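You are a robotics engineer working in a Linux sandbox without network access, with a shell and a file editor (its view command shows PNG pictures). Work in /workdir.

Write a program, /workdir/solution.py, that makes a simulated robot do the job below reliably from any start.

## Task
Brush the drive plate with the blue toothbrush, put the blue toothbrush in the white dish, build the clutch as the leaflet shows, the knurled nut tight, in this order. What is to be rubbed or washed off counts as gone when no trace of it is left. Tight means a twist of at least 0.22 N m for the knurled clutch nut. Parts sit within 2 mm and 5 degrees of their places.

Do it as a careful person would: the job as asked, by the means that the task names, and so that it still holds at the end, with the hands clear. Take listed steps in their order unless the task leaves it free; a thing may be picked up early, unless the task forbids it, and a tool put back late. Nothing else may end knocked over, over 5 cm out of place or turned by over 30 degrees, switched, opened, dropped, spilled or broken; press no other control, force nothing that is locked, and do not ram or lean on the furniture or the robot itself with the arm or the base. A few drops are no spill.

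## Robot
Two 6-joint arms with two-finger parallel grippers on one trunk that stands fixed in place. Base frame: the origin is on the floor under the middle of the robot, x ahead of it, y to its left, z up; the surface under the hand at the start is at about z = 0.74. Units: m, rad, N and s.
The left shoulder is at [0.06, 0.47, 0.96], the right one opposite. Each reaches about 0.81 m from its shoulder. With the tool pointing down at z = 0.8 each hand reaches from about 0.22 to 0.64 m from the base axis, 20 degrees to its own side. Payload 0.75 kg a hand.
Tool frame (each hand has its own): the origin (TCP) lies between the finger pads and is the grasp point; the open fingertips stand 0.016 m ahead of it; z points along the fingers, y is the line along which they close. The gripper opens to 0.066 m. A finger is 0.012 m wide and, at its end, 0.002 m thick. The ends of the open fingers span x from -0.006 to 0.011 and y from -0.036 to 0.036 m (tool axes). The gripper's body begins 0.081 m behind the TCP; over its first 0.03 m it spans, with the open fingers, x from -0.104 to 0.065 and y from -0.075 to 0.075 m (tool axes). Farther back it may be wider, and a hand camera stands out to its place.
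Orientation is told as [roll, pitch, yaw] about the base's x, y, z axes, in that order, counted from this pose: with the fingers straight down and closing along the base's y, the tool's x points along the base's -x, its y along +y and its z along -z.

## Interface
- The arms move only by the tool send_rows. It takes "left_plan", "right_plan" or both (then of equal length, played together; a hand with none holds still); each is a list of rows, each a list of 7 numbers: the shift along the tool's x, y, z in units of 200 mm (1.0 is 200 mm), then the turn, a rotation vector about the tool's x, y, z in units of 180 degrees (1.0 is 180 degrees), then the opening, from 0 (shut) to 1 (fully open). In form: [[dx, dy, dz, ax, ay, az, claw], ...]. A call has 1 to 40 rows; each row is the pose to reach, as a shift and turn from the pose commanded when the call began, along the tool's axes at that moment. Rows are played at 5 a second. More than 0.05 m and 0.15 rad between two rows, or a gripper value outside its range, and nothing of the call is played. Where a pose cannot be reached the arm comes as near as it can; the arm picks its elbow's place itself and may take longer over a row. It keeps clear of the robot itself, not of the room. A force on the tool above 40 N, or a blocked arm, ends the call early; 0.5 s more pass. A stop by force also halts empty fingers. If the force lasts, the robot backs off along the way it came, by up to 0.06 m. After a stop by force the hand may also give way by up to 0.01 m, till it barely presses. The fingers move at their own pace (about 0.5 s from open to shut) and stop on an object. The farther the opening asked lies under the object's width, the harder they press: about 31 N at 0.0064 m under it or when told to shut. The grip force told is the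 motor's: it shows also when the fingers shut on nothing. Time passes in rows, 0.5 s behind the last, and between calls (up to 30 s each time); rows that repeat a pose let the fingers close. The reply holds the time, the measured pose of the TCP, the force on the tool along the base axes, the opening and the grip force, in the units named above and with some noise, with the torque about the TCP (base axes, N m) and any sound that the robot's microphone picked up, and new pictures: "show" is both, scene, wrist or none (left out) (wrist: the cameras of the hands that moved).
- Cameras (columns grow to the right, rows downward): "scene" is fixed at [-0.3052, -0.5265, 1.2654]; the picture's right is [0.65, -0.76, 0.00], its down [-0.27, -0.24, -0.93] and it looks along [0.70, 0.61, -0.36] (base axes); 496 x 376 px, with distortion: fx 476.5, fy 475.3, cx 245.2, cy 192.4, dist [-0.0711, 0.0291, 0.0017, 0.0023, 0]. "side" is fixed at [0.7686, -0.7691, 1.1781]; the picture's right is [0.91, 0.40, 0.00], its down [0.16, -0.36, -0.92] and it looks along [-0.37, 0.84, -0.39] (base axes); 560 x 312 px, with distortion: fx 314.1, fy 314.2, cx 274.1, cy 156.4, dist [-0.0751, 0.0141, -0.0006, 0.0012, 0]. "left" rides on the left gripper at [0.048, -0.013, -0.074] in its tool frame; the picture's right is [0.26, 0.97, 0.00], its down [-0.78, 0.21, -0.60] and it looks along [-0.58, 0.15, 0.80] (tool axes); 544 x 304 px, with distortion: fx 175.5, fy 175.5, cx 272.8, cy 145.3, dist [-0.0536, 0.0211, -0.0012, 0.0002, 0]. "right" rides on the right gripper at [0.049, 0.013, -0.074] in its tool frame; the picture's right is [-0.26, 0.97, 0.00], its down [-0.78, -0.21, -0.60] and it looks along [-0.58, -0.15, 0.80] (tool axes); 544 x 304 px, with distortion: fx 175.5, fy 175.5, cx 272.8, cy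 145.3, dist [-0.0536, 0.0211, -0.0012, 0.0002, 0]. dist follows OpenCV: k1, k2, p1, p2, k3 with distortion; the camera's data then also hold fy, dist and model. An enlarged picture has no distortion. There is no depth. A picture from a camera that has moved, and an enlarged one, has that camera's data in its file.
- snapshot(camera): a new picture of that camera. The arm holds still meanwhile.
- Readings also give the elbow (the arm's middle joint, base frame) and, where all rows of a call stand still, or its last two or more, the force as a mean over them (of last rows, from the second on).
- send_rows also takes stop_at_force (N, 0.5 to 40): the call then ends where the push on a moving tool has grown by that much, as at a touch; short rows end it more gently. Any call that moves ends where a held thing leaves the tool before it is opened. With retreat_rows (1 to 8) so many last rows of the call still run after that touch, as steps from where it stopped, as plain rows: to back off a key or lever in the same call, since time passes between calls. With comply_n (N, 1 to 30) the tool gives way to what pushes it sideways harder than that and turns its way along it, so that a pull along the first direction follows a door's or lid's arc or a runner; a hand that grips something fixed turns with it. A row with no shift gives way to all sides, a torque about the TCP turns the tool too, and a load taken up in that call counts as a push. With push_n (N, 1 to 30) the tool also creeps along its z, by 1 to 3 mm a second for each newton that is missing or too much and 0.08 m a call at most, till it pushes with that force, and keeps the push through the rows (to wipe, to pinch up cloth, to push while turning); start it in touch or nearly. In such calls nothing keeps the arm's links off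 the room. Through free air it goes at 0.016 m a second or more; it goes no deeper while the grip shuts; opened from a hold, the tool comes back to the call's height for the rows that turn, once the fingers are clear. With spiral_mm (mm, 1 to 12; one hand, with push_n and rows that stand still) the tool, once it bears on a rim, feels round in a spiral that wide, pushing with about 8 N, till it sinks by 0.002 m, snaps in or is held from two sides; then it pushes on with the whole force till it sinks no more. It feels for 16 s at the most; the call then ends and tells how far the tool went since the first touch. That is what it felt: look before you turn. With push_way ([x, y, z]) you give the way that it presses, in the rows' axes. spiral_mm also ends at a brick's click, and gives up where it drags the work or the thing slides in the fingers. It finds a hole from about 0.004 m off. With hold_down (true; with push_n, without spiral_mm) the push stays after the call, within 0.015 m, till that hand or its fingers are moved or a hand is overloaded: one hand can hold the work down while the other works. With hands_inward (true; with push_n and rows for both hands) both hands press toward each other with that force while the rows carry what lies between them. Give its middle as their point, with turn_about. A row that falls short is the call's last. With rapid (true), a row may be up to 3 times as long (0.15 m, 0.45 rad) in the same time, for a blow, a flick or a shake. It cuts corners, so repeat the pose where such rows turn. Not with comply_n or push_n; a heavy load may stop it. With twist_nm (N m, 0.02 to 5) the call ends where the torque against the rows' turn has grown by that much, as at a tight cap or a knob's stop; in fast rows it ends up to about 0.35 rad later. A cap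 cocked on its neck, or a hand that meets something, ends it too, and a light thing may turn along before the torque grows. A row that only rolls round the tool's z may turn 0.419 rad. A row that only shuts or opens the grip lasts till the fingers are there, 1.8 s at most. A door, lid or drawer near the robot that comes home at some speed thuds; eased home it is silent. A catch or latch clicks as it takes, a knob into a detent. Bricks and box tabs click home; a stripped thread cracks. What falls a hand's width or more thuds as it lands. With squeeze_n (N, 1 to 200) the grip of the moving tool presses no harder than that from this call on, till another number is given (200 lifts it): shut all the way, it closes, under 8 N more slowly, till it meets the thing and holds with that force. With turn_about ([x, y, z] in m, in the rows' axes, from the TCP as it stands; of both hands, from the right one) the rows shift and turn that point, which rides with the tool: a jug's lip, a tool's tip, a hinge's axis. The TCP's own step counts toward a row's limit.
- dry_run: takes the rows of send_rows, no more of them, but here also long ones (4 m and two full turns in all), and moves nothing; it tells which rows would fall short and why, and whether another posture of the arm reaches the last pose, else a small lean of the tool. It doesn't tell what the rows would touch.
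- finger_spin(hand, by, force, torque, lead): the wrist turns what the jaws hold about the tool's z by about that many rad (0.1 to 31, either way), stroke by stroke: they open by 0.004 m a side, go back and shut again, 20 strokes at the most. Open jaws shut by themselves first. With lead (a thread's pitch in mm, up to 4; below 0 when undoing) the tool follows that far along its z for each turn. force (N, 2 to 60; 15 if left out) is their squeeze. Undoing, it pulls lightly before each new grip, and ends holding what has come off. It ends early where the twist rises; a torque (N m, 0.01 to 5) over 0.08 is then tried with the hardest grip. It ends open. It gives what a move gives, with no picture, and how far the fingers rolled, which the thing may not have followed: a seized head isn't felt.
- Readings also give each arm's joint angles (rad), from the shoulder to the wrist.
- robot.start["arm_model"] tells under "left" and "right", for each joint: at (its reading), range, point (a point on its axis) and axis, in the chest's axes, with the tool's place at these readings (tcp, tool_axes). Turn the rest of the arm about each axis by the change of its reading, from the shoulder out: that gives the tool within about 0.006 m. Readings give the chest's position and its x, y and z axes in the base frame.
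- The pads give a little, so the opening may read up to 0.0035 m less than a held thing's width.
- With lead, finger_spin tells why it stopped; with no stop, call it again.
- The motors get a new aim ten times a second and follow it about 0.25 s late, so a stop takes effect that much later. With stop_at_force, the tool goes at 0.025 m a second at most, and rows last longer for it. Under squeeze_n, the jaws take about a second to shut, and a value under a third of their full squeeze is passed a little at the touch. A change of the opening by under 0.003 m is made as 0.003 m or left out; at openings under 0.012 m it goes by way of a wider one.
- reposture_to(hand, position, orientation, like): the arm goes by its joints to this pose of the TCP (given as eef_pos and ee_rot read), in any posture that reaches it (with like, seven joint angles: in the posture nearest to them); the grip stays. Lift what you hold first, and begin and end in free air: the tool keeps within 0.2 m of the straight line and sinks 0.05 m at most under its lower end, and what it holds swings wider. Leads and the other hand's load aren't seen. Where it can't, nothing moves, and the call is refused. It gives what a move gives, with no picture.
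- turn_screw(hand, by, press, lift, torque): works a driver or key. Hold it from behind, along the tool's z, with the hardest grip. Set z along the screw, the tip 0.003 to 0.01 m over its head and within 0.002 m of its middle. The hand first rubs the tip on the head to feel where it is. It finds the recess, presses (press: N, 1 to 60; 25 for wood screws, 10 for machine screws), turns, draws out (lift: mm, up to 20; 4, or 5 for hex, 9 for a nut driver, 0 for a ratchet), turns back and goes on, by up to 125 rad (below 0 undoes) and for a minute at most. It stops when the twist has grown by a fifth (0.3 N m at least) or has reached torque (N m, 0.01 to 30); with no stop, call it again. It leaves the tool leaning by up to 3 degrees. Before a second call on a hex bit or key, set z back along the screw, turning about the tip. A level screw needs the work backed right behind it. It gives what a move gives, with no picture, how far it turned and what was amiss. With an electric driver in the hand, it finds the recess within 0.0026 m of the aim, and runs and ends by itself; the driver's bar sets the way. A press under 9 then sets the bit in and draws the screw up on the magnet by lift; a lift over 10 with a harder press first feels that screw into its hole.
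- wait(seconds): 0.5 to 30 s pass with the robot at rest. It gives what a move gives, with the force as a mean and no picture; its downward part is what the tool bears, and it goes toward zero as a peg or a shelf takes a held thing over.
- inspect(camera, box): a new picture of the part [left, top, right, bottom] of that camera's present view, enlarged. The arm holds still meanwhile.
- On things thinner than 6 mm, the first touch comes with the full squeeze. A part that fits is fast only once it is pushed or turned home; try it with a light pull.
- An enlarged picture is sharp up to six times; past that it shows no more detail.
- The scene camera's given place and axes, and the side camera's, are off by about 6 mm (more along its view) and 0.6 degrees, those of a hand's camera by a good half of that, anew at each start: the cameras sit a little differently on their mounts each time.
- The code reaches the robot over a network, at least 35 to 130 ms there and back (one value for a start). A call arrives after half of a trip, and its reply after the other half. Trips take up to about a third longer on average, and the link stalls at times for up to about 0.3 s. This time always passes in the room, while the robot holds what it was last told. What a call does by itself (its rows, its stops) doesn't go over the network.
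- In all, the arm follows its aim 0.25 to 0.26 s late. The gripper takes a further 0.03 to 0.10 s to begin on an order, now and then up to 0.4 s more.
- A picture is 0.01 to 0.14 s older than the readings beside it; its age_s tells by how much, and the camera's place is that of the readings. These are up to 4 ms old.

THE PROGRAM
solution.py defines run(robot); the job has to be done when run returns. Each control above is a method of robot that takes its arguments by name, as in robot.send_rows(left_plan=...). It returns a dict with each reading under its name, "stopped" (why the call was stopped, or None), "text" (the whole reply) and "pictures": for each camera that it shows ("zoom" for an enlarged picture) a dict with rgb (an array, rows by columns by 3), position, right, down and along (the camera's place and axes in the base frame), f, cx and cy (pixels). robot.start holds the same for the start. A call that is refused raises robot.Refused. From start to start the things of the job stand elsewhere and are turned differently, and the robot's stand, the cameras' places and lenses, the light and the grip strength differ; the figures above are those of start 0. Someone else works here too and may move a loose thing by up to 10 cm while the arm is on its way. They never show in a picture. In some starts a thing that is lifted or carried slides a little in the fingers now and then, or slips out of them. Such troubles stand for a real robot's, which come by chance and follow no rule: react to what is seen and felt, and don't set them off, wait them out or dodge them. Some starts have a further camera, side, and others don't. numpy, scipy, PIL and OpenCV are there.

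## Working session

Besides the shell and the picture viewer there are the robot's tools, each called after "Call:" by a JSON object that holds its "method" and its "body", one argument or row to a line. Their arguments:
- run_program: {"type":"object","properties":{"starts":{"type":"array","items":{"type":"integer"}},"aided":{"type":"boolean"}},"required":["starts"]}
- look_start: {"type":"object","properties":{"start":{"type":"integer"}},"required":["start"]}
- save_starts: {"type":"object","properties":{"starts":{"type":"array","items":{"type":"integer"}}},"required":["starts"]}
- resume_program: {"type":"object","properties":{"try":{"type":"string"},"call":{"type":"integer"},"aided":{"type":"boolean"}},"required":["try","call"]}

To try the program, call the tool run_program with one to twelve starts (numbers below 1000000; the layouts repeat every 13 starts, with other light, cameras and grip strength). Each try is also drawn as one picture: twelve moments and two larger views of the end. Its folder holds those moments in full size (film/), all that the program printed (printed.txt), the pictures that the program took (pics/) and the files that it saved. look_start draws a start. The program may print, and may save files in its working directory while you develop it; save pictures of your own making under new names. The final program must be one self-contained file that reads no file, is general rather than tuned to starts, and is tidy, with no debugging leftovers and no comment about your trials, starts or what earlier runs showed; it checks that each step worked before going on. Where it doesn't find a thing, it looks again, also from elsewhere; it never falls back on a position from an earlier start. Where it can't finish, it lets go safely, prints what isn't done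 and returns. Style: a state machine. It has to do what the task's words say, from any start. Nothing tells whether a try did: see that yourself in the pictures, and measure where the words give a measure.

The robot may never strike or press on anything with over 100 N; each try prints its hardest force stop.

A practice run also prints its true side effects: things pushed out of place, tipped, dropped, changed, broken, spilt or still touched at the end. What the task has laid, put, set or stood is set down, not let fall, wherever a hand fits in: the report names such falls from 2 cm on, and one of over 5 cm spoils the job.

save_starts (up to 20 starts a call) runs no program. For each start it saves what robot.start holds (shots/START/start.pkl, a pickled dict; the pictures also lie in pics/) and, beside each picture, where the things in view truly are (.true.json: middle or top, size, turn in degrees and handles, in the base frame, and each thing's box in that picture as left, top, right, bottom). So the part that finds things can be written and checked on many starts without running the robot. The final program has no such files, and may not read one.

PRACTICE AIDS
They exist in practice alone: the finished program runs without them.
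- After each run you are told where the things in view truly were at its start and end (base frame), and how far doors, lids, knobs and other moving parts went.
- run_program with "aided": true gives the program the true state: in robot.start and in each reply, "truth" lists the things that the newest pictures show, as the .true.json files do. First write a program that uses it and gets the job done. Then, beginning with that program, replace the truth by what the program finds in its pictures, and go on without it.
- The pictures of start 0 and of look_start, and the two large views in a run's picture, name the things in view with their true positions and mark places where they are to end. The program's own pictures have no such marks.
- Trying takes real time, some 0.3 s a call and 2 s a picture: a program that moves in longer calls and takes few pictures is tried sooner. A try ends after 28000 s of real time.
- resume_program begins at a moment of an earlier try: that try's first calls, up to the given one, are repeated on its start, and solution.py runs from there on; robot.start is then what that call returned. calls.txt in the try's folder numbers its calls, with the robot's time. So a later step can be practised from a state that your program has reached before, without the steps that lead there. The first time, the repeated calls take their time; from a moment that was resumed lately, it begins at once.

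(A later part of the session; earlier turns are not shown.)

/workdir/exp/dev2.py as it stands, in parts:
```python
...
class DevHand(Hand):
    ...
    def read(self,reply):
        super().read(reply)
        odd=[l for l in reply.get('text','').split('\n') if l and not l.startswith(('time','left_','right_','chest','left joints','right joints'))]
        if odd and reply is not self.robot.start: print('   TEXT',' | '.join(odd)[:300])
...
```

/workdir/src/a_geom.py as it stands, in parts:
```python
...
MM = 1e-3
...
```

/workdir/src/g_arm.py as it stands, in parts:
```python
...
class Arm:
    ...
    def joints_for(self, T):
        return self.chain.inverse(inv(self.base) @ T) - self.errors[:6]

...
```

```bash
cd /workdir && cat src/h_map.py src/i_world.py src/j_plan.py
```

```text
# ----------------------------------------------------------------------------- self-calibration

class Spot:
    """Where a part lies flat and at rest: x, y and yaw are found, z is known."""

    def __init__(self, T, z):
        self.place, self.z = np.array([T[0, 3], T[1, 3], yaw_of(T)]), z

    @property
    def T(self):
        return flat(self.place[0], self.place[1], self.z, self.place[2])


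class Calibration:
    """Finds an arm's errors and the parts' places together, from all that its camera has seen."""

    JOINT_NOISE = np.array([0.03, 0.03, 0.04, 0.1, 0.1, 0.1]) * DEG

    def __init__(self, arm):
        self.arm, self.spots, self.sightings = arm, [], []
        self.count = len(arm.errors)
        self.weight, self.mean = np.diag(arm.ERROR_SPREAD ** -2), np.zeros(self.count)
        self.solve()

    def columns(self, spot):
        return self.count + 3 * self.spots.index(spot) + np.arange(3)

    def add_mount(self, fit):
        """Take in a fit of the fingers, which gives the tool's pose in the camera."""
        back = carry(inv(fit.T))
        information = loosened(back.T @ fit.information @ back, scatter(0.1 * MM, 0.1 * DEG))
        weight = self.weight[11:, 11:]
        measured = step_of(inv(self.arm.told_mount) @ inv(fit.T))
        self.mean[11:] = np.linalg.solve(weight + information, weight @ self.mean[11:] + information @ measured)
        weight += information
        self.solve()

    def noise(self, by_joint, camera, T):
        """The scatter of a part's pose, in its own frame, that no calibration takes away."""
        by_joint = carry(inv(T)) @ by_joint * self.JOINT_NOISE
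        depth = np.r_[(inv(T) @ camera)[:3, 3] * 0.003, 0, 0, 0]
        return by_joint @ by_joint.T + np.outer(depth, depth) + scatter(0.15 * MM, 0.1 * DEG)

    def doubt(self, view, T, spot=None):
        """The covariance, in its own frame, of a part's pose as foretold for a picture."""
        camera, by_joint, by_error = self.arm.camera_at(view.q)
        jacobian, columns = -carry(inv(T)) @ by_error, np.arange(self.count)
        if spot in self.spots:
            jacobian, columns = np.c_[jacobian, self.by_place(T)], np.r_[columns, self.columns(spot)]
        return (jacobian @ self.covariance[np.ix_(columns, columns)] @ jacobian.T
                + self.noise(by_joint, camera, T))

    @staticmethod
    def by_place(T):
        jacobian = np.zeros((6, 3))
        jacobian[:3, :2], jacobian[5, 2] = T[:2, :3].T, 1.0
        return jacobian

    def add(self, view, spot, fit):
        if spot not in self.spots:
            self.spots.append(spot)
        camera, by_joint, _ = self.arm.camera_at(view.q)
        self.sightings.append((view.q, spot, fit.T, loosened(fit.information, self.noise(by_joint, camera, spot.T))))
        self.solve()

    def solve(self):
        arm, own = self.arm, np.arange(self.count)
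        size = self.count + 3 * len(self.spots)
        for _ in range(5):
            normal, pull = np.eye(size) * 25.0, np.zeros(size)
            normal[np.ix_(own, own)] += self.weight
            pull[own] += self.weight @ (self.mean - arm.errors)
            for q, spot, seen, information in self.sightings:
                camera, _, by_error = arm.camera_at(q)
                T = spot.T
                miss = step_of(inv(camera @ seen) @ T)
                jacobian = np.c_[-carry(inv(T)) @ by_error, self.by_place(T)]
                weighted = jacobian.T @ information / np.sqrt(1 + miss @ information @ miss / 16)
                columns = np.r_[own, self.columns(spot)]
                normal[np.ix_(columns, columns)] += weighted @ jacobian
                pull[columns] -= weighted @ miss
            self.covariance = np.linalg.inv(normal)
            step = self.covariance @ pull
            arm.errors += step[own]
            for spot in self.spots:
                spot.place += step[self.columns(spot)]
            if np.abs(step).max() < 3e-4:
                break


def scatter(shift, turn):
    """The covariance of a pose that is in doubt by this much along and about its axes."""
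    return np.diag(np.r_[np.broadcast_to(shift, 3), np.broadcast_to(turn, 3)] ** 2)


def loosened(information, noise):
    """The information that is left when noise with this covariance is added."""
    return information @ np.linalg.inv(np.eye(6) + noise @ information)


# ----------------------------------------------------------------------------- what lies where

class Thing:
    """Something on the table, where it was last seen."""

    def __init__(self, kind, T, level=TABLE):
        self.kind, self.T = kind, T
        self.level = level          # the height that it lies flat on, if that is known
        self.spot = None            # its place in the calibration, for as long as it stays put
        self.rest = None            # what it lies on, if not on the table
        self.fitted = False

    @property
    def middle(self):
        return move(self.T, UP * self.kind.height / 2)

    @property
    def points(self):
        return move(self.T, self.kind.points)

    @property
    def lying(self):
        return tilt_of(self.T) > 45 * DEG


class World:
    """The things that are known, and the room that they leave."""

    CARRY = 45 * MM             # nothing travels lower than this over the table

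    def __init__(self):
        self.things = []

    def all(self, kind):
        return [thing for thing in self.things if thing.kind is kind]

    def one(self, kind):
        return self.all(kind)[0]

    def clearance(self, points, ignore=()):
        """How far the nearest of the points is from the table or from any thing."""
        least = points[:, 2].min() - TABLE
        for thing in self.things:
            offset = points - thing.middle
            near = points[np.sum(offset ** 2, 1) < (thing.kind.radius + thing.kind.height + 0.03) ** 2]
            if len(near) and thing not in ignore:
                least = min(least, thing.kind.shape.distance(move(inv(thing.T), near)).min())
        return least

    def lift(self, points, ignore=()):
        """How much higher the points have to be to pass over everything."""
        lift = max(0.0, TABLE + self.CARRY - points[:, 2].min())
        while lift < 0.2 and self.clearance(points + UP * lift, ignore) < 16 * MM:
            lift += 8 * MM
        return lift

    def crowding(self, T, width, ignore=()):
        """How tight a pose is for the hand; infinite if it does not fit."""
        body = move(T, BODY)
        fingers = self.clearance(move(T, finger_points(width)) + UP * 4 * MM, ignore)
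        room = self.clearance(body) if fingers > 0 else 0.0
        if room < 6 * MM:
            return np.inf
        back = max(thing.points[:, 0].max() for thing in self.things if thing.kind is not SPRING)
        return (2 * max(0, 1 - fingers / (4 * MM)) ** 2 + 2 * max(0, 1 - room / (20 * MM)) ** 2
                + max(0, (body[:, 0].max() - back) / 0.06) ** 2)

    def on_table(self, points):
        """Whether the points lie within the ground that the things stand on."""
        ground = np.vstack([thing.points[:, :2] for thing in self.things]).astype(np.float32)
        ground = cv2.convexHull(ground)
        return all(cv2.pointPolygonTest(ground, (float(x), float(y)), False) >= 0 for x, y, _ in points)


# ----------------------------------------------------------------------------- grips

class Grip:
    """A way to hold a part: the tool's pose in the part's frame, and the openings for it."""

    def __init__(self, T, width, gap, cost=0.0, flush=False):
        self.T, self.width, self.opening = T, width, min(width + 2 * gap, OPENING)
        self.cost = cost
        self.flush = flush          # the fingertips stand on what the part lies on


def pinch(middle, heading, tilt, low):
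    """The tool's pose that has the pads' middle line at a point, and their ends at height low."""
    pad = finger_corners(0.0, 1)[[0, 1, 5, 4]] @ leaning(0, tilt).T
    pad[:, 2] += (lift := low - pad[:, 2].min())
    across = [a[0] + (b[0] - a[0]) * (middle[2] - a[2]) / (b[2] - a[2])
              for a, b in zip(pad, np.roll(pad, -1, 0)) if (a[2] - middle[2]) * (b[2] - middle[2]) < 0]
    return flat(middle[0], middle[1], 0, heading) @ pose((-np.mean(across), 0, lift), leaning(0, tilt))


TILTS = np.array([0, 10, 18, 25, 30, 35, 40, 45]) * DEG
HEADINGS = spokes(24)

# For the round parts: width, room beside each finger, and the choices of the fingertips'
# height, the height of the hold and their cost.
ROUND_GRIPS = {PLATE: (28.4, 9, [(18, 28, 0)]), COVER: (40, 9, [(5, 9, 0)]), NUT: (35, 9, [(3.5, 9, 0)]),
               SPRING: (10.4, 8, [(11, 17, 0), (15, 19, 1)])}
# For the discs: the inner and outer radius of the wall, at the tabs or teeth and between them.
WALL_GRIPS = {FRICTION: [(30.8, 54.45), (30.8, 49.45)], STEEL: [(26.65, 50), (30.35, 50)]}


def grips_for(thing):
    """All the ways to take a thing as it lies."""
    kind = thing.kind
    if kind is BRUSH:
        return [Grip(pinch(BRUSH_HOLD, 0, tilt, 11 * MM), 12 * MM, 10 * MM) for tilt in TILTS]
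    if kind in WALL_GRIPS:
        return wall_grips(thing)
    if thing.lying:
        axis = np.arctan2(thing.T[1, 2], thing.T[0, 2])
        ground = inv(thing.T) @ flat(*thing.middle[:2], thing.middle[2] - kind.radius, axis)
        return [Grip(ground @ pinch((0, 0, kind.radius), heading, tilt, 1.5 * MM), 10.4 * MM, 8 * MM)
                for heading in spokes(2) for tilt in np.array([-30, 30, 35, 40, 45]) * DEG]
    width, gap, holds = ROUND_GRIPS[kind]
    return [Grip(pinch((0, 0, hold * MM), heading, tilt, low * MM), width * MM, gap * MM, cost + 2 * tilt ** 2)
            for low, hold, cost in holds for tilt in TILTS for heading in HEADINGS]


def wall_grips(disc):
    """A disc is too wide for the hand, so it is taken by its wall: one finger goes into its bore."""
    kind, grips = disc.kind, []
    for index, angle in enumerate(spokes(2 * round(2 * np.pi / kind.shape.period))):
        inner, outer = np.array(WALL_GRIPS[kind][index % 2]) * MM
        middle = polar((inner + outer) / 2, angle, kind.height / 2)
        for heading in (angle + np.pi / 2, angle - np.pi / 2):
            for tilt in TILTS:
                grip = Grip(pinch(middle, heading, tilt, -1.2 * MM), outer - inner, 6 * MM, 2 * tilt ** 2)
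                tips = move(disc.T @ grip.T, np.r_[finger_points(grip.opening), finger_points(grip.width)])
                if not disc.rest or disc.rest.kind.shape.distance(move(inv(disc.rest.T), tips)).min() < 3 * MM:
                    grip.T, grip.flush, grip.cost = shifted(grip.T, UP * 1.2 * MM), True, grip.cost + 2
                grips.append(grip)
    return grips


BRUSH_HOLD = np.array([62, 0, 17.5]) * MM
BRUSH_TOE = np.array([84, 0, 4.5]) * MM


class Planner:
    """Chooses grips that suit both the taking and the placing."""

    def __init__(self, world):
        self.world = world

    def cost(self, arm, T, width, rise, ignore=()):
        """The cost of a pose of the tool that is come down on from a height."""
        cost = arm.strain(T)
        if cost < np.inf:
            cost += 0.3 * arm.strain(shifted(T, UP * rise))
        if cost < np.inf:
            cost += self.world.crowding(T, width, ignore)
        return cost

    def best(self, arm, thing, places, rise=30 * MM, grips=None):
        """The best grip on a thing, the best of the places for it, and their cost."""
        known, best = {}, (None, None, np.inf)
        for grip in grips or grips_for(thing):
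            taking = grip.cost + self.cost(arm, thing.T @ grip.T, grip.opening, 30 * MM, [thing])
            if taking >= best[2]:
                continue
            for place in places:
                T = place @ grip.T
                key = tuple(np.round(T[:3] * 2000).ravel().astype(int))
                if key not in known:
                    known[key] = self.cost(arm, T, grip.width + 5 * MM, rise, [thing])
                if taking + known[key] < best[2]:
                    best = grip, place, taking + known[key]
        return best
```

```bash
cd /workdir && cat src/k_hand.py src/m_job.py
```

```text
# ----------------------------------------------------------------------------- a hand at work

class Mishap(Exception):
    """A step went wrong in a way that a fresh look may mend."""


class Search:
    """Where an opening may be, given the places at which a part has met its rim."""

    GRID = np.stack(np.meshgrid(*[np.arange(-4, 4.01, 0.2)] * 2), -1) * MM

    def __init__(self, window):
        self.window = window
        self.belief = (1 + np.sum(self.GRID ** 2, -1) / MM ** 2) ** -2.0

    def missed(self, place):
        self.belief *= 1 - 0.85 * np.exp(-np.sum((self.GRID - place) ** 2, -1) / self.window ** 2)

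    def best(self):
        chance = cv2.GaussianBlur(self.belief, (0, 0), 0.6 * self.window / (0.2 * MM))
        return np.r_[self.GRID[np.unravel_index(np.argmax(chance), chance.shape)], 0]


class Hand(Arm):
    """An arm at work: it looks at things, takes them and sets them down."""

    def __init__(self, robot, name, world):
        super().__init__(robot, name)
        self.world, self.calibration = world, Calibration(self)
        self.held = None            # the thing in the hand
        self.hold = None            # the grip that was chosen for it
        self.grasp = None           # the tool's pose in that thing's frame, as last seen

    # -- travelling

    def bulk(self):
        """Points on the hand and on what it holds, in the tool frame."""
        points = np.r_[finger_points(max(self.width, self.claw * OPENING)), BODY]
        return np.r_[points, move(inv(self.grasp), self.held.kind.points)] if self.held else points

    def travel(self, T):
        """Go to a pose, as low as is safe but over everything on the way."""
        points = self.bulk()
        poses = [self.tool_at(q) for q in [self.goal] + self.sweep(self.joints_for(T))]
        lifts = np.pad([self.world.lift(move(P, points)) for P in poses], 1, "edge")
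        way = [self.raised(P, lifts[k:k + 3].max()) for k, P in enumerate(poses)]
        route = self.line(way[0], 15 * MM) + [self.joints_for(way[0])] * (lifts[0] > 10 * MM)
        for start, end in zip(way, way[1:]):
            route += self.line(end, 40 * MM, start)
        route += [route[-1]] * (lifts[-1] > 10 * MM) + self.line(T, 12 * MM, way[-1])
        self.need(self.send(route + route[-1:], learn=length(route[-1] - self.goal)))

    def need(self, arrived):
        """Raise a mishap if a move was cut short or the held thing has gone."""
        if self.held and self.width < 0.5 * self.hold.width:
            lost = self.let_go()
            raise Mishap(f"the {lost.kind.name} slipped out of the hand")
        if not arrived:
            raise Mishap(f"the {self.name} arm was stopped")

    def park(self):
        side = np.sign(self.chain.shoulder[1])
        self.travel(pose(self.chain.shoulder + [0.24, 0.04 * side, -0.02], leaning(0.15 * side, 0)))

    def view_pose(self, point, distance, turn=0.0, lean=0.0):
        """A pose from which the camera sees a point behind the fingers."""
        home, points = self.bearing(point), self.bulk()
        for farther in (0, 0.03, 0.06):
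            for angle in sorted(np.arange(-0.3, 1.1, 0.05), key=lambda angle: abs(angle - lean)):
                R = rot(polar(angle, home - np.pi / 2)) @ leaning(home + turn, 0)
                ray = unit(R @ [-0.3, -5 * self.mount[1, 3], 1.0])
                T = pose(point - ray * (distance + farther) - R @ self.mount[:3, 3], R)
                if self.strain(T) < 4 and self.world.clearance(move(T, points)) > 20 * MM:
                    return T
        return None

    def view(self, point, distance, turn=0.0, lean=0.0):
        """Go where the camera sees a point; False if there is no such place."""
        T = self.view_pose(point, distance, turn, lean)
        if T is not None:
            self.travel(T)
        return T is not None

    # -- looking

    def picture(self, points, margin=0.0):
        """A picture enlarged round points in the room, with the fingers struck out."""
        points = (points[:, None] + polar(margin, spokes(4))).reshape(-1, 3)
        view = self.look(move(inv(self.tool @ self.mount), points))
        mask_fingers(view, self.width, self.mount)
        return view

    def camera(self, view):
        return self.tool_at(view.q) @ self.mount

    def hiders(self, view, thing):
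        """What may hide a thing, with its pose in the camera."""
        back = inv(self.camera(view))
        near = [(other.kind.shape, back @ other.T) for other in self.world.things
                if other is not thing and other.kind.shape.solids
                and length(other.middle - thing.middle) < other.kind.radius + thing.kind.radius + 0.02]
        if self.held and self.held is not thing:
            near.append((self.held.kind.shape, inv(self.grasp @ self.mount)))
        return near

    def learn_mount(self):
        """Find how the camera sits on the hand, from the fingers in its pictures."""
        for width in (0.6 * OPENING, OPENING):
            self.grip(width)
            shape, T = finger_shape(self.width, self.mount), inv(self.mount)
            view = self.look(move(T, shape.rows[:, :3]), 0.25)
            _, found = view.match(shape, T, 0.08 * view.f, blur=1.5)
            fit = refine(shape, pose(found[:3, 3], T[:3, :3]), [(view, np.eye(4), [])],
                         scatter(4 * MM, 0.01), 10, T)
            if fit.share > 0.6:
                self.calibration.add_mount(fit)

    def sight(self, thing, doubt, turn, view=None):
        """Look at a thing that may be this far off its pose, and correct the pose.
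        A large thing at a known height also improves the calibration. False if it is not there."""
        kind, calibration = thing.kind, self.calibration
        view = view or self.picture(thing.points, 3 * doubt + 3 * MM)
        landmark = kind in LANDMARKS and not thing.fitted and thing.level is not None
        spread = calibration.doubt(view, thing.T, thing.spot) + scatter([doubt, doubt, 0], [0, 0, turn])
        if thing.lying:
            spread = carry(pose(axes=thing.T[:3, :3].T)) @ scatter([doubt, doubt, MM], [0, DEG, turn])
            spread = spread @ carry(pose(axes=thing.T[:3, :3])) + calibration.doubt(view, thing.T)
        others = self.hiders(view, thing)
        fit = locate(view, kind.shape, inv(self.camera(view)) @ thing.T,
                     spread + scatter(2.5 * MM, DEG) * landmark, others)
        self.note("sight", view, kind, fit, thing.T)
        if fit.share < 0.5 or fit.count < 20:
            return False
        if landmark:
            if thing.spot not in calibration.spots:
                thing.spot = Spot(self.camera(view) @ fit.T, thing.level)
            calibration.add(view, thing.spot, fit)
            fit = refine(kind.shape, fit.T, [(view, np.eye(4), others)],
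                         calibration.doubt(view, thing.spot.T, thing.spot), 2,
                         inv(self.camera(view)) @ thing.spot.T)
        T = self.camera(view) @ fit.T
        thing.T = T if thing.lying else flat(*T[:3, 3], yaw_of(T))
        return True

    def note(self, *what):
        pass

    def calibrate(self, thing, distance):
        """Look at a thing from five sides, to find the errors in the arm's readings."""
        seen, doubt, turn = 0, 15 * MM, np.pi * (thing.kind is PLATE) + 4 * DEG
        for aside, lean, scale in ((0, 0, 1.1), (1.2, 0.3, 1), (-1.2, 0.15, 1), (0, 0.6, 1), (-0.3, 0.1, 0.9)):
            if self.view(thing.middle, distance * scale, aside, lean) and self.sight(thing, doubt, turn):
                seen, doubt, turn = seen + 1, 2 * MM, DEG
        return seen >= 4

    def check_hold(self, loose):
        """See how the thing lies in the hand; `loose` widens the search for it."""
        kind, G = self.held.kind, self.grasp
        self.held.T = self.tool @ inv(G)
        view = self.picture(self.held.points, 5 * MM * loose)
        pads = flat(*move(G, TIP), np.arctan2(-G[0, 1], G[1, 1]))
        spread = scatter(np.array([1, 0.3, 0.5]) * MM * loose, np.array([0.4, 1, 2]) * DEG * loose)
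        fit = locate(view, kind.shape, inv(G @ self.mount), carry(pads) @ spread @ carry(pads).T,
                     self.hiders(view, self.held))
        self.note("hold", view, kind, fit, self.held.T)
        if fit.share > 0.45 and fit.count > 12:
            self.grasp = inv(self.mount @ fit.T)
            return True
        return False

    # -- taking and setting down

    def take(self, thing, grip):
        """Come down on a thing, close on it and lift it."""
        self.claw = grip.opening / OPENING
        self.travel(shifted(thing.T @ grip.T, UP * (thing.kind.height + 14 * MM)))
        if not self.sight(thing, 2 * MM, 1.5 * DEG):
            raise Mishap(f"the {thing.kind.name} is not where it was")
        T = thing.T @ grip.T
        self.need(self.poise(shifted(T, UP * 5 * MM), within=1.0 * MM))
        for attempt in range(5):
            self.need(self.stroke(shifted(T, -UP * 1.2 * MM * grip.flush), 9 * MM, not grip.flush))
            miss = self.miss(T)
            self.note("take", miss)
            if length(miss[:2]) < 1.5 * MM and (grip.flush or abs(miss[2]) < 0.8 * MM):
                break
        if not grip.flush:
            self.ease()
        self.grip(0, 6, squeeze_n=200)
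        G = inv(thing.T) @ self.tool
        self.note("closed", self.miss(T))
        if not -4 * MM < self.width - grip.width < 2.5 * MM:
            self.release(grip.opening, 30 * MM)
            raise Mishap(f"the fingers missed the {thing.kind.name}")
        self.held, self.hold = thing, grip
        self.grasp = G @ pose((0, (inv(G) @ grip.T)[1, 3], 0))
        self.world.things.remove(thing)
        self.need(self.slide(self.raised(T, 35 * MM), 6 * MM))
        self.check_hold(2.5)

    def let_go(self):
        """Give the held thing back to the world, where the hand last had it."""
        thing, self.held = self.held, None
        thing.T, thing.spot, thing.rest, thing.level = self.tool @ inv(self.grasp), None, None, None
        self.world.things.append(thing)
        return thing

    def release(self, opening, rise):
        """Open the fingers and draw the hand straight up."""
        if self.held:
            self.let_go()
        self.ease()
        self.grip(opening)
        self.slide(self.raised(self.tool, rise), 6 * MM)

    def held_miss(self, T):
        """By what the held thing is off from a pose."""
        return (self.tool @ inv(self.grasp))[:3, 3] - T[:3, 3]

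    def enter(self, gate, depth, window, tries=10):
        """Peck the held part past a rim that it meets at the pose `gate`; False if it will not go."""
        search, bias = Search(window), np.zeros(3)
        for _ in range(tries):
            aim = search.best()
            self.need(self.stroke(shifted(gate, aim + bias - UP * depth) @ self.grasp, depth + 5 * MM))
            miss = self.held_miss(gate)
            self.note("peck", miss, aim, bias)
            if miss[2] < -0.5 * depth:
                return True
            search.missed(miss[:2])
            bias[:2] += 0.5 * (aim - miss)[:2]
        return False

    def settle(self, T):
        """Lower the held part to a pose until it bears; the height by which it stays short."""
        self.need(self.slide(shifted(T, -UP * 1.5 * MM) @ self.grasp, 3 * MM))
        for beyond in (3.5 * MM, 5.5 * MM):
            if self.held_miss(T)[2] > 1.5 * MM:
                self.need(self.slide(shifted(T, -UP * beyond) @ self.grasp, 3 * MM))
        self.note("settle", self.held_miss(T))
        return self.held_miss(T)[2]


LANDMARKS = (JIG, PLATE, FRICTION, STEEL, COVER)


# ----------------------------------------------------------------------------- the job

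HUB_TOP, SHAFT_TOP, STUD_TOP = 55 * MM, 88.5 * MM, 102.5 * MM
# The parts in the leaflet's order, with the heights of their undersides on the jig.
STEPS = ([(FRICTION, 45.8 * MM), (STEEL, 49.8 * MM), (FRICTION, 51.8 * MM), (PLATE, 55.8 * MM)]
         + [(SPRING, 55.8 * MM)] * 7 + [(COVER, 77.8 * MM), (NUT, 90.8 * MM)])


class Job:
    """The state machine. Each state is a method that returns the next one."""

    def __init__(self, robot):
        self.robot, self.world = robot, World()
        self.planner = Planner(self.world)
        self.left, self.right = (self.hand(name) for name in ("left", "right"))
        self.step = 0

    def hand(self, name):
        return Hand(self.robot, name, self.world)

    # -- finding

    def approach(self, hand, thing):
        """Look at a thing from close by."""
        distance = 0.12 + 0.8 * min(thing.kind.radius, 0.1)
        if not hand.view(thing.middle, distance):
            return False
        if hand.sight(thing, 8 * MM, 8 * DEG):
            if thing.rest:
                thing.rest.T = flat(*thing.T[:2, 3], TABLE, yaw_of(thing.rest.T))
            return True
        return False

    # -- brushing

    def scrub_arcs(self, plate, grasp):
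        """Poses of the tool along arcs round the plate's hub."""
        hand, centre = self.right, plate.T[:3, 3]
        home, arcs = hand.bearing(centre), []
        fingers = move(grasp, finger_points(hand.width))
        for radius in np.array([29, 37, 45, 53]) * MM:
            for side in (1, -1):
                arc, aside = [], 0.0
                for angle in np.arange(np.pi + 0.15, -0.2, -8 * MM / radius):
                    toe = centre + polar(radius, home + side * angle, 6.15 * MM)
                    while aside < 80 * DEG:
                        T = flat(*toe, home - side * aside) @ pose(axes=rot([0, self.pitch, 0])) @ pose(-BRUSH_TOE)
                        points = move(inv(plate.T) @ T, np.r_[fingers, BRUSH.points]) + UP * 6 * MM
                        if PLATE.shape.distance(points).min() > 3.5 * MM:
                            break
                        aside += 3 * DEG
                    if aside >= 80 * DEG or hand.strain(T @ grasp) == np.inf:
                        break
                    arc.append(T @ grasp)
                arcs.append(arc)
        return arcs

    # -- building

    def places(self, kind, height):
        """The poses in which a part may be put on the jig."""
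        jig = self.world.one(JIG).T
        if kind in WALL_GRIPS:
            count = round(2 * np.pi / kind.shape.period)
            return [jig @ flat(0, 0, HUB_TOP + 2 * MM, yaw) for yaw in spokes(count, KEY)]
        if kind is PLATE:
            return [jig @ flat(0, 0, height, KEY)]
        if kind is SPRING:
            holes = move(self.world.one(PLATE).T, HOLES)
            standing = [spring.T[:3, 3] for spring in self.world.all(SPRING) if spring.fitted]
            return [flat(*hole, yaw) for hole in holes for yaw in HEADINGS
                    if all(length(hole - other) > 10 * MM for other in standing)]
        return [jig @ flat(0, 0, height, yaw) for yaw in HEADINGS]

    def above(self, kind, height):
        """How high over its place a part has to be to clear the stud."""
        return 18 * MM if kind is SPRING else STUD_TOP + 8 * MM - (HUB_TOP if kind in WALL_GRIPS else height)

    def line_up(self, base, place, rim):
        """Hold the part just over the rim that it has to pass, and see both from there.
        `place` gives the part's pose at a height, from the pose of its base."""
        hand = self.left
        for loose in (1.0,):
            hand.need(hand.poise(place(rim + 4 * MM) @ hand.grasp, inv(hand.grasp)[:3, 3]))
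            hand.check_hold(loose)
            hand.sight(base, 0.7 * MM, 0.4 * DEG)
        hand.need(hand.poise(place(rim + 4 * MM) @ hand.grasp, inv(hand.grasp)[:3, 3]))

    def fit_disc(self, place, height):
        """The inner finger stops on the hub, so the disc goes on with its far side low and drops the rest."""
        hand, jig = self.left, self.world.one(JIG)
        yaw = yaw_of(inv(jig.T) @ place)

        def dipped(lift):
            tips = move(hand.grasp, finger_points(hand.width)[:16])
            near = unit(np.r_[tips.mean(0)[:2], 0])
            inner = (tips @ near).min()
            top = HUB_TOP + max(0.0, 0.6 * MM - tips[:, 2].min())
            dip = np.clip((top - height - 0.8 * MM) / (inner + 50 * MM), 0, 5 * DEG)
            tilted = pose(UP * (top - dip * inner + lift), rot(np.cross(near, UP) * dip))
            return jig.T @ flat(0, 0, 0, yaw) @ tilted

        hand.need(hand.slide(dipped(18 * MM) @ hand.grasp, 8 * MM))
        self.line_up(jig, dipped, 4 * MM)
        bias = np.zeros(3)
        for attempt in range(8):
            hand.need(hand.stroke(shifted(dipped(-0.5 * MM), bias) @ hand.grasp, 10 * MM))
            miss = hand.held_miss(dipped(0))
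            hand.note("disc", miss, yaw_of(inv(dipped(0)) @ hand.tool @ inv(hand.grasp)), dipped(0))
            if length(miss[:2]) < (0.5 + 0.05 * attempt) * MM and miss[2] < (1.2 + 0.1 * attempt) * MM:
                break
            bias[:2] -= 0.5 * miss[:2]
        hand.release(hand.width + 6 * MM, STUD_TOP - HUB_TOP + 10 * MM)
        return jig.T @ flat(0, 0, height, yaw)

    def fit_plate(self, place, height):
        hand, jig = self.left, self.world.one(JIG)

        def at(z):
            return jig.T @ flat(0, 0, z, KEY)

        self.line_up(jig, at, STUD_TOP)
        if not (hand.enter(at(STUD_TOP), 6 * MM, 2 * MM) and hand.enter(at(SHAFT_TOP), 6 * MM, 1.2 * MM)):
            raise Mishap("the drive plate does not go onto the shaft")
        if hand.settle(at(height)) > 2.5 * MM:
            raise Mishap("the drive plate does not go home")
        hand.release(hand.width + 10 * MM, 40 * MM)
        return at(height)

    def fit_spring(self, place, height):
        hand, plate = self.left, self.world.one(PLATE)
        hole = inv(plate.T) @ place

        def at(z):
            return flat(*move(plate.T, hole[:3, 3] * [1, 1, 0] + UP * z), yaw_of(place))

        self.line_up(plate, at, 6 * MM)
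        if not hand.enter(at(5.8 * MM), 4.5 * MM, 0.9 * MM):
            raise Mishap("the spring does not go into its hole")
        hand.settle(at(1.5 * MM))
        hand.release(hand.width + 8 * MM, 40 * MM)
        return at(0)

    def fit_cover(self, place, height):
        hand, jig, plate = self.left, self.world.one(JIG), self.world.one(PLATE)

        def at(z):
            return flat(*move(jig.T, UP * z), yaw_of(place))

        rim = plate.T[2, 3] - jig.T[2, 3] + PLATE.height
        hand.need(hand.slide(at(rim + 12 * MM) @ hand.grasp, 6 * MM))
        self.line_up(jig, at, rim)
        if not hand.enter(at(rim), 5 * MM, 1.2 * MM):
            raise Mishap("the spring cover does not go over the hub")
        if hand.settle(at(height)) > 2.5 * MM:
            raise Mishap("the spring cover does not go home")
        hand.release(hand.width + 10 * MM, 35 * MM)
        return at(height)

    def turning_range(self, grasp, yaw):
        """The yaws between which the hand can turn the nut."""
        hand, jig = self.left, self.world.one(JIG).T

        def free(angle):
            T = flat(*move(jig, UP * 91 * MM), angle) @ grasp
            return (self.planner.cost(hand, T, 46 * MM, 8 * MM, self.world.all(NUT)) < 6
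                    and abs(wrap(np.arctan2(-T[0, 1], T[1, 1]) - hand.bearing(jig[:3, 3]))) < 2.4)

        ends = []
        for way in (5 * DEG, -5 * DEG):
            angle = yaw
            while free(angle + way) and abs(angle - yaw) < 2 * np.pi:
                angle += way
            ends.append(angle)
        return ends
```

```bash
cd /workdir && cat exp/dev2.py exp/e7.py mock.py mk.py lib.py
```

```text
import pickle, time, builtins, traceback
np.set_printoptions(precision=2,suppress=True,linewidth=170)
_out=open('out.txt','w')
def print(*a,**k): builtins.print(*a,**k,file=_out,flush=True)
JIGS={0:(.52,.22),1:(.62,.07),2:(.47,.17),3:(.57,.12),4:(.47,.17),5:(.52,.22),6:(.47,.12),7:(.52,.12),8:(.52,.12),9:(.52,.12),10:(.47,.12),11:(.52,.17),12:(.52,.22)}
PLATES={0:376,1:462,2:371,3:454,4:346,5:409,6:339,7:358,8:406,9:402,10:337,11:414,12:358}
NAMES={FRICTION:'friction disc',STEEL:'steel disc',PLATE:'drive plate',COVER:'spring cover',NUT:'knurled clutch nut',SPRING:'clutch spring',BRUSH:'blue toothbrush',BRUSH_REST:'brush rest',DISH:'brush dish'}
def truth(reply,name):
    t=reply.get('truth',[]); t=t if isinstance(t,list) else t['things']
    return [x for x in t if x['name']==name]
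def layout_of(robot):
    p=truth(robot.start,'drive plate')[0]; k=[k for k in PLATES if abs(PLATES[k]-p['centre'][0]*1e3)<1.1]
    return k[0] if len(k)==1 else (7 if p['centre'][1]<0 else 12)
def mm(T): return np.r_[T[:3,3]*1e3,rotvec(T)/DEG]
def true_pose(kind,t):
    c=t.get('centre',t.get('top')); z=TABLE if kind in(BRUSH,DISH,BRUSH_REST) else t['foot_top_z'][0]
    return flat(c[0],c[1],z,t['yaw']*DEG+(np.pi/2 if kind is DISH else 0))
LOG=[]
class DevHand(Hand):
    gauge=np.zeros(3)
    def read(self,reply):
        super().read(reply)
        odd=[l for l in reply.get('text','').split('\n') if l and not l.startswith(('time','left_','right_','chest','left joints','right joints'))]
        if odd and reply is not self.robot.start: print('   TEXT',' | '.join(odd)[:300])
    def keep(s,tag,v,items=(),**more):
        im=v.rgb[:,:,::-1].copy()
        for sh,T,col in items:
            _,px,_,w,_=v.outline(sh,T)
            for u in px[w>0][::2]: cv2.circle(im,tuple(np.round(u*16).astype(int)),10,col,-1,cv2.LINE_AA,4)
        cv2.imwrite('d%03d_%s.png'%(len(LOG),tag.replace(' ','')),im)
        LOG.append(dict(tag=tag,hand=s.name,rgb=v.rgb,f=v.f,c=v.centre,told=v.told,q=v.q,width=s.width,M=s.mount,cam=s.camera(v),Ts=[i[1] for i in items],**more))
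    def note(s,what,*a):
        if what in('sight','hold'):
            v,kind,fit,T=a; s.keep(what+'_'+kind.name,v,[(kind.shape,fit.T,(0,255,255))],prior=T)
            print('  %d %s %s %.2f %.2f %d'%(len(LOG)-1,what,kind.name,fit.score,fit.share,fit.count),mm(inv(T)@s.camera(v)@fit.T),'w%.1f'%(s.width*1e3) if what=='hold' else '')
        elif what=='disc': print('  disc',a[0]*1e3,'yaw %.1f dip %.1f'%(a[1]/DEG,tilt_of(a[2])/DEG),s.force)
        else: print('  '+what,*[np.array(x)*1e3 for x in a],s.force,'w%.1f'%(s.width*1e3))
    def now(s,name,cam=None): return truth(s.robot.snapshot(camera=cam or s.name),name)
def desc(arm,T): return 't%2.0f h%4.0f s%.3f'%(tilt_of(T)/DEG,wrap(np.arctan2(-T[0,1],T[1,1])-arm.bearing(T[:3,3]))/DEG,arm.chain.stretch(inv(arm.base)@T))

class Dev(Job):
    pitch=2*DEG
    def hand(s,name): return DevHand(s.robot,name,s.world)
    def tell(s,hand,kind,near=None):
        c=np.array(JIGS[s.lay]); ts=hand.now(NAMES[kind])
        if near is not None: ts=[t for t in ts if length(np.array(t['centre'][:2])+hand.gauge[:2]-near[:2])<.012]
        print('  TRUTH',kind.name,[(np.round((np.array(t['centre'])-[*c,TABLE])*1e3).astype(int).tolist(),t['yaw'],t['tilt']) for t in ts if length(np.array(t['centre'][:2])-c)<.07])
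    def survey(s):
        w=s.world; s.lay=layout_of(s.robot); w.things.append(Thing(JIG,flat(*JIGS[s.lay],TABLE))); L,R=s.left,s.right
        for k,n in NAMES.items():
            for t in truth(s.robot.start,n):
                T=true_pose(k,t); th=Thing(k,T,TABLE+REST*(k in WALL_GRIPS)); w.things.append(th)
                if k in WALL_GRIPS: th.rest=Thing(DISC_REST,flat(*T[:2,3],TABLE,yaw_of(T))); w.things.append(th.rest)
        R.claw=L.claw=1; R.park()
        for h,pts in((L,[(x,y) for y in(.56,.27,-.02) for x in((.33,.5,.67) if y!=.27 else (.67,.5,.33))]),(R,[(x,y) for y in(-.33,-.04) for x in((.33,.5,.67) if y<-.1 else (.67,.5,.33))])):
            for p in pts:
                p=np.r_[p,TABLE]
                if not h.view(p,.34,wrap(-h.bearing(p))*.8,.15): print('no view',p); continue
                if p[0]==.33 and abs(p[1])>.3: h.learn_mount()
                v=h.picture(p[None]+[[.11,.2,0],[.11,-.2,0],[-.11,.17,0],[-.11,-.17,0]]); h.keep('survey',v)
            base=w.one(JIG if h is L else PLATE)
            if h is R: s.refind(R,base)
            T0=base.T.copy(); print('calibrated',h.calibrate(base,.23 if h is L else .17)); h.gauge=base.spot.T[:3,3]-T0[:3,3]; h.gauge[2]=0; print('gauge',h.gauge*1e3,h.reply['time'])
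            for th in w.things:
                right=th.kind in(BRUSH,DISH,BRUSH_REST)
                if th is not base and right==(h is R) and th.kind is not PLATE: th.T=shifted(th.T,h.gauge)
            h.park()
    def refind(s,hand,th):
        ts=[t for t in hand.now(NAMES[th.kind]) if length(np.array(t.get('centre',t.get('top'))[:2])-JIGS[s.lay])>.07]
        if not ts: return
        T=min((shifted(true_pose(th.kind,t),hand.gauge) for t in ts),key=lambda T:length(T[:2,3]-th.T[:2,3])); d=length(T[:2,3]-th.T[:2,3])
        if d>.015 or abs(wrap(yaw_of(T)-yaw_of(th.T),th.kind.shape.period or 1e-9))>.15: print('  MOVED',th.kind.name,mm(th.T),mm(T)); th.T=T; th.spot=None; return True
    def approach(s,hand,th):
        for _ in range(3):
            if super().approach(hand,th): return True
            s.refind(hand,th)
        raise Mishap('not seen')
    def watch(s,tag):
        L=s.left; P=s.world.one(PLATE); s.right.travel(s.wait_pose)
        if not hasattr(s,'watch_pose'): s.watch_pose=L.view_pose(P.T[:3,3]-s.right.gauge+L.gauge,.19,0,.1)
        L.travel(s.watch_pose); L.stroke(s.watch_pose,.009,True); t=L.now('drive plate')[0]; th=Thing(PLATE,shifted(true_pose(PLATE,t),L.gauge),None); print(' watch',tag,t['centre'],t['yaw'],L.reply['time'])
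        w=s.world.things; w.remove(P); L.sight(th,4*MM,2*DEG); w.append(P); LOG[-1]['tag']='watch'; L.park()
        T=shifted(true_pose(PLATE,t),s.right.gauge)
        if length(T[:2,3]-P.T[:2,3])>.003: P.T=flat(*T[:2,3],P.T[2,3],yaw_of(T))
    def brushing(s):
        R,w=s.right,s.world; B=w.one(BRUSH); P=w.one(PLATE); s.approach(R,w.one(DISH)); s.approach(R,B); R.sight(w.one(BRUSH_REST),3*MM,2*DEG)
        grip=grips_for(B)[3]; print('brush grip',desc(R,B.T@grip.T)); R.take(B,grip); print(R.now('blue toothbrush'))
        s.wait_pose=pose((.33,-.42,.86),leaning(.2,.43)); s.watch('before'); s.watch('before')
        for n in range(4):
            arcs=s.scrub_arcs(P,R.grasp); print('pass',n,[len(a) for a in arcs],R.reply['time'])
            for arc in arcs:
                R.travel(shifted(arc[0],UP*.012)) if arc is arcs[0] else R.slide(shifted(arc[0],UP*.008),8*MM,learn=.05)
                if arc is arcs[0]:
                    R.poise(shifted(arc[0],UP*.005))
                    if n==0:
                        for z in(2,0,-2,-4,-6):
                            R.slide(shifted(arc[0],UP*z*MM),2*MM); print('  probe',z,R.miss(arc[0])*1e3,R.force)
                        R.check_hold(1); R.slide(shifted(arc[0],UP*.008),4*MM)
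                d=(2.5 if s.lay==7 else 1.5)*MM; R.slide(shifted(arc[0],-UP*d),3*MM); m0=R.miss(arc[0])*1e3
                way=[R.joints_for(shifted(T,-UP*d)) for T in arc]
                if s.lay==7 or n<2: R.send(way); m1=R.miss(arc[-1])*1e3; f1=R.force; R.send(way[::-1])
                else: R.send(way+way[::-1],push_n=2,push_way=list(-UP@R.aim[:3,:3])); m1=f1=0
                print('  arc',m0,m1,f1,R.miss(arc[0])*1e3,R.force,'w%.1f'%(R.width*1e3)); R.slide(shifted(arc[0],UP*.008),5*MM)
            R.slide(shifted(R.tool,UP*.03),8*MM); R.check_hold(1); print([(t['centre'],t['yaw'],t['tilt']) for t in R.now('blue toothbrush')],mm(R.tool@inv(R.grasp))); s.watch('after')
        D=w.one(DISH); s.refind(R,D); yaw=yaw_of(D.T); yaw=wrap(yaw,np.pi); T=flat(*D.T[:2,3],TABLE+.001,yaw)@pose(BRUSH_TOE,rot([0,0*DEG,0]))@pose(-BRUSH_TOE)
        print('put',desc(R,T@R.grasp)); R.travel(shifted(T,UP*.025)@R.grasp); R.stroke(T@R.grasp,.012); print(R.held_miss(T)*1e3,R.force,R.now('blue toothbrush')); R.release(.03,.05); print(R.now('blue toothbrush'))
        R.claw=1; R.view(D.T[:3,3],.24); R.keep('indish',R.picture(D.points,.01)); R.park(); P.T=shifted(P.T,s.left.gauge-R.gauge); P.spot=None
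    def relay(s,th):
        R,L,w=s.right,s.left,s.world; L.park(); th.T=shifted(th.T,R.gauge-L.gauge); th.spot=None; s.approach(R,th)
        spots=[np.array([x,y,TABLE]) for x in np.arange(.26,.6,.02) for y in np.arange(-.2,.2,.02)]
        spots=[p for p in spots if w.on_table(p+polar(.05,spokes(8))) and w.clearance(p+np.r_[polar(.06,spokes(24),.012),polar(.03,spokes(12),.012)],[th])>.0119]
        spots.sort(key=lambda p:max(length(p-L.chain.shoulder),length(p-R.chain.shoulder))); print('spots',len(spots),spots[:1])
        g,p,c=s.planner.best(R,th,[flat(*(spots[0]+UP*.002),a) for a in HEADINGS]); print('relay',desc(R,th.T@g.T),desc(R,p@g.T),c,g.flush)
        R.take(th,g); low=max(0,-move(R.grasp,finger_points(R.width))[:,2].min()); p=flat(*p[:2,3],TABLE+low,yaw_of(p)); R.travel(shifted(p,UP*.015)@R.grasp); R.stroke(p@R.grasp,.01); print('  set',R.held_miss(p)*1e3,R.force)
        R.release(R.width+.008,.04); R.park(); th.T=flat(*(p[:2,3]+L.gauge[:2]-R.gauge[:2]),TABLE,yaw_of(p)); th.level=TABLE
    def nut(s,place,height):
        L,jig=s.left,s.world.one(JIG); hi,lo=s.turning_range(L.grasp,yaw_of(place)); print('range',hi/DEG,lo/DEG)
        def at(z,a=hi): return flat(*move(jig.T,UP*z),a)
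        L.slide(at(.112)@L.grasp,10*MM,learn=.3); s.line_up(jig,at,STUD_TOP); print('entered',L.enter(at(STUD_TOP),5*MM,1*MM)); L.slide(at(.096)@L.grasp,2*MM); print('  down',L.held_miss(at(0))*1e3,L.force); s.tell(L,NUT)
        G=L.grasp; tw=.12; stops=0
        def say(t): print('  '+t,L.held_miss(at(0))*1e3,'yaw %.0f'%(wrap(yaw_of(L.tool@inv(G))-hi,2*np.pi)/DEG),L.force,L.torque,'w%.1f'%(L.width*1e3),L.reply['time'])
        for n in range(40):
            z=L.held_miss(at(0))[2]; step=.13 if stops==0 else .03
            A=np.arange(hi,lo if stops==0 else max(lo,hi-1.),-step)[1:]; ok=L.send([L.joints_for(at(z-.0008-.0002*(hi-a),a)@G) for a in A],twist_nm=tw); say('turn %d %g %s'%(n,tw,ok))
            if n%2==0 or not ok: s.tell(L,NUT)
            if not ok:
                r=s.robot.wait(seconds=.6); print('   mean',r['left_torque'],r['left_wrist_force']); stops+=1
                if stops>4: break
                tw=(.12,.2,.3,.4,.5)[stops]
            elif stops and n>25: break
            z=L.held_miss(at(0))[2]; a1=hi-(hi-yaw_of(L.tool@inv(G)))%(2*np.pi)
            if a1<lo-.3: a1=hi
            L.grip(.046,3); L.send([L.joints_for(at(z+.0005,a)@G) for a in np.linspace(a1,hi+.03,2+int(abs(hi-a1)/.35))[1:]]+[L.joints_for(at(z)@G)]*2,rapid=True); L.grip(0,4); say('regrip')
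        L.release(.05,.04); return at(height)
    def build(s):
        L,w=s.left,s.world
        for kind,height in STEPS:
            loose=[t for t in w.all(kind) if not t.fitted]
            if not loose: continue
            th=max(loose,key=lambda t:length(t.T[:3,3]-L.chain.shoulder)); print('==',kind.name,L.reply['time'])
            if s.planner.best(L,th,s.places(kind,height),s.above(kind,height))[0] is None: s.relay(th)
            for attempt in range(3):
                try:
                    s.approach(L,th); g,p,c=s.planner.best(L,th,s.places(kind,height),s.above(kind,height)); print(' plan',desc(L,th.T@g.T),'|',desc(L,p@g.T),'%.1f w%.0f'%(c,g.width*1e3),g.flush); L.take(th,g); break
                except Mishap as e: print('MISHAP',e)
            else: return
            L.travel(shifted(p,UP*s.above(kind,height))@L.grasp); L.check_hold(2)
            fit={FRICTION:s.fit_disc,STEEL:s.fit_disc,PLATE:s.fit_plate,SPRING:s.fit_spring,COVER:s.fit_cover,NUT:s.nut}[kind]
            T=fit(p,height); th.T=T; th.fitted=True; L.claw=1; L.view(th.middle,.12+.8*kind.radius,0,.1); v=L.picture(th.points,.01)
            f=locate(v,kind.shape,inv(L.camera(v))@T,scatter(np.array([1,1,2.5])*MM,np.array([2,2,3])*DEG),L.hiders(v,th)); L.note('sight',v,kind,f,T); s.tell(L,kind,T[:3,3])
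            if kind is PLATE: L.sight(th,1*MM,1*DEG)
        for k in(SPRING,COVER,NUT): s.tell(L,k)
        L.park()
def run(robot):
    j=Dev(robot)
    try:
        j.survey()
        if j.lay in(7,10): j.brushing()
        if j.lay!=10: j.build()
    except Exception: print(traceback.format_exc())
    finally: pickle.dump(dict(log=LOG,errors={a.name:a.errors for a in(j.left,j.right)},gauge={a.name:a.gauge for a in(j.left,j.right)},start=robot.start),open('log.pkl','wb'))
"""kinematic stand-in (blank pictures): python3 mock.py layout"""
import sys,pickle,json,os,copy,numpy as np,cv2
from scipy.spatial.transform import Rotation as Ro
FD=np.diag([-1.,1,-1])
class Refused(Exception): pass
class Mock:
    Refused=Refused
    def __init__(s,lay):
        s.start=pickle.load(open(f'/workdir/shots/{lay}/start.pkl','rb')); th={}
        for c in s.start['pictures']:
            for t in json.load(open(f'/workdir/shots/{lay}/pics/000_{c}.true.json'))['things']: th[(t['name'],str(t.get('centre')))]=t
        s.start['truth']=list(th.values()); s.r={k:v for k,v in s.start.items() if k!='pictures'}; s.T={}; s.M={}; s.calls=0; s.pics=0
        for h in('left','right'):
            T=np.eye(4); T[:3,3]=s.r[h+'_eef_pos']; T[:3,:3]=Ro.from_euler('xyz',s.r[h+'_ee_rot']).as_matrix()@FD; s.T[h]=T
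            p=s.start['pictures'][h]; C=np.eye(4); C[:3,3]=p['position']; C[:3,:3]=np.c_[p['right'],p['down'],p['along']]; s.M[h]=np.linalg.inv(T)@C
    def reply(s,**k):
        for h,T in s.T.items(): s.r[h+'_eef_pos']=T[:3,3].copy(); s.r[h+'_ee_rot']=Ro.from_matrix(T[:3,:3]@FD).as_euler('xyz')
        s.calls+=1; s.r['time']+=.15; s.r['text']=''; s.r['stopped']=None; return dict(s.r,**k)
    def send_rows(s,left_plan=None,right_plan=None,**o):
        for h,plan in(('left',left_plan),('right',right_plan)):
            if plan is None: continue
            assert 1<=len(plan)<=40; last=np.eye(4)
            for row in plan:
                D=np.eye(4); D[:3,3]=np.array(row[:3])*.2; D[:3,:3]=Ro.from_rotvec(np.array(row[3:6])*np.pi).as_matrix(); d=np.linalg.inv(last)@D; last=D
                rv=Ro.from_matrix(d[:3,:3]).as_rotvec(); a=np.linalg.norm(rv); t=np.linalg.norm(d[:3,3]); k=3 if o.get('rapid') else 1
                if t>.05*k or not 0<=row[6]<=1 or (a>.15*k and not(a<.419 and np.linalg.norm(rv[:2])<1e-3 and t<1e-3)): raise Refused('row %.3f %s'%(t,rv))
            s.T[h]=s.T[h]@last; s.r[h+'_width']=row[6]*.066 if row[6]>0 else s.closed(h); n=len(plan)
        s.r['time']+=.2*n+.5; return s.reply()
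    def closed(s,h):
        f=sys._getframe()
        while f:
            if f.f_code.co_name=='take' and 'grip' in f.f_locals: s.w=f.f_locals['grip'].width
            f=f.f_back
        return s.w
    def wait(s,seconds): s.r['time']+=seconds; return s.reply()
    def pic(s,cam,box=None):
        p=dict(s.start['pictures'][cam]); s.pics+=1
        if cam in s.T:
            C=s.T[cam]@s.M[cam]; p.update(position=C[:3,3],right=C[:3,0],down=C[:3,1],along=C[:3,2],rgb=np.full_like(p['rgb'],90))
        if box is not None:
            z=p['rgb'].shape[1]/(box[2]-box[0]); p.update(f=p['f']*z,cx=(p['cx']-box[0])*z,cy=(p['cy']-box[1])*z)
        return p
    def snapshot(s,camera): return s.reply(pictures={camera:s.pic(camera)})
    def inspect(s,camera,box): return s.reply(pictures={'zoom':s.pic(camera,box)})
if __name__=='__main__':
    src=open('/workdir/solution.py').read(); os.makedirs('/tmp/mock',exist_ok=True); os.chdir('/tmp/mock'); G={}; exec(compile(src,'/workdir/solution.py','exec'),G)
    m=Mock(int(sys.argv[1]))
    if len(sys.argv)>2:
        def fake(view,shape,T,spread,others=()):
            f=G['Fit'](T,.9,100,np.eye(6)*1e6); f.score=.5; return f
        G['locate']=fake
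    G['run'](m); print('time',m.r['time'],'calls',m.calls,'pics',m.pics)
"""mk.py exp/x.py : solution.py = src modules + that file"""
import sys,glob
mods=sorted(glob.glob('/workdir/src/[a-z]_*.py'))
open('/workdir/solution.py','w').write(''.join(open(f).read() for f in mods+sys.argv[1:]))
import glob,os
for _f in sorted(glob.glob('/workdir/src/[a-z]_*.py')): exec(compile(open(_f).read(),_f,'exec'),globals())
```

```bash
cd /workdir && python3 - <<'E'
import re
s=open('src/k_hand.py').read()
s=s.replace("[self.joints_for(way[0])] * (lifts[0] > 10 * MM)","[self.joints_for(way[0])] * int(lifts[0] > 10 * MM)")
s=s.replace("[route[-1]] * (lifts[-1] > 10 * MM)","[route[-1]] * int(lifts[-1] > 10 * MM)")
open('src/k_hand.py','w').write(s)
E
python3 mk.py exp/dev2.py exp/e7.py; time python3 mock.py 7 fake; tail -30 /tmp/mock/out.txt
```

```text
time 277.4500000000003 calls 97 pics 40
  20 sight drive plate 0.50 0.90 100 [0. 0. 0. 0. 0. 0.] 
  21 sight drive plate 0.50 0.90 100 [-0. -0.  0.  0.  0.  0.] 
  22 sight drive plate 0.50 0.90 100 [0. 0. 0. 0. 0. 0.] 
  23 sight drive plate 0.50 0.90 100 [-0.  0.  0.  0.  0.  0.] 
  24 sight drive plate 0.50 0.90 100 [-0.  0.  0.  0.  0.  0.] 
calibrated True
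gauge [-0.  0.  0.] 166.4500000000002
  25 sight dish 0.50 0.90 100 [ 0. -0.  0.  0.  0.  0.] 
  26 sight toothbrush 0.50 0.90 100 [-0. -0. -0.  0.  0.  0.] 
  27 sight brush rest 0.50 0.90 100 [-0. -0. -0.  0.  0.  0.] 
brush grip t25 h -34 s0.447
  28 sight toothbrush 0.50 0.90 100 [-0.  0.  0.  0.  0.  0.] 
  take [0.04 0.24 0.09] [-0.8  0.4 -0.4] w32.0
  closed [0.56 0.62 1.95] [-0.8  0.4 -0.4] w12.0
  29 hold toothbrush 0.50 0.90 100 [-0.  0. -0.  0. -0.  0.] w12.0
[{'name': 'blue toothbrush', 'centre': [0.438, -0.199, 0.755], 'size': [0.19, 0.016, 0.015], 'yaw': -2.0, 'tilt': 177, 'foot_top_z': [0.744, 0.766], 'box': [283, 197, 328, 204]}]
 watch before [0.358, -0.05, 0.757] 122.0 230.2500000000003
  30 sight drive plate 0.50 0.90 100 [-0. -0. -0.  0.  0.  0.] 
 watch before [0.358, -0.05, 0.757] 122.0 262.85000000000036
  31 sight drive plate 0.50 0.90 100 [ 0. -0.  0.  0.  0.  0.] 
pass 0 [0, 0, 0, 0, 0, 0, 0, 0] 246.30000000000035
Traceback (most recent call last):
  File "/workdir/solution.py", line 1704, in run
    if j.lay in(7,10): j.brushing()
                       ~~~~~~~~~~^^
  File "/workdir/solution.py", line 1638, in brushing
    R.travel(shifted(arc[0],UP*.012)) if arc is arcs[0] else R.slide(shifted(arc[0],UP*.008),8*MM,learn=.05)
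                     ~~~^^^
IndexError: list index out of range

real	0m1.781s
user	0m1.860s
sys	0m0.104s
```

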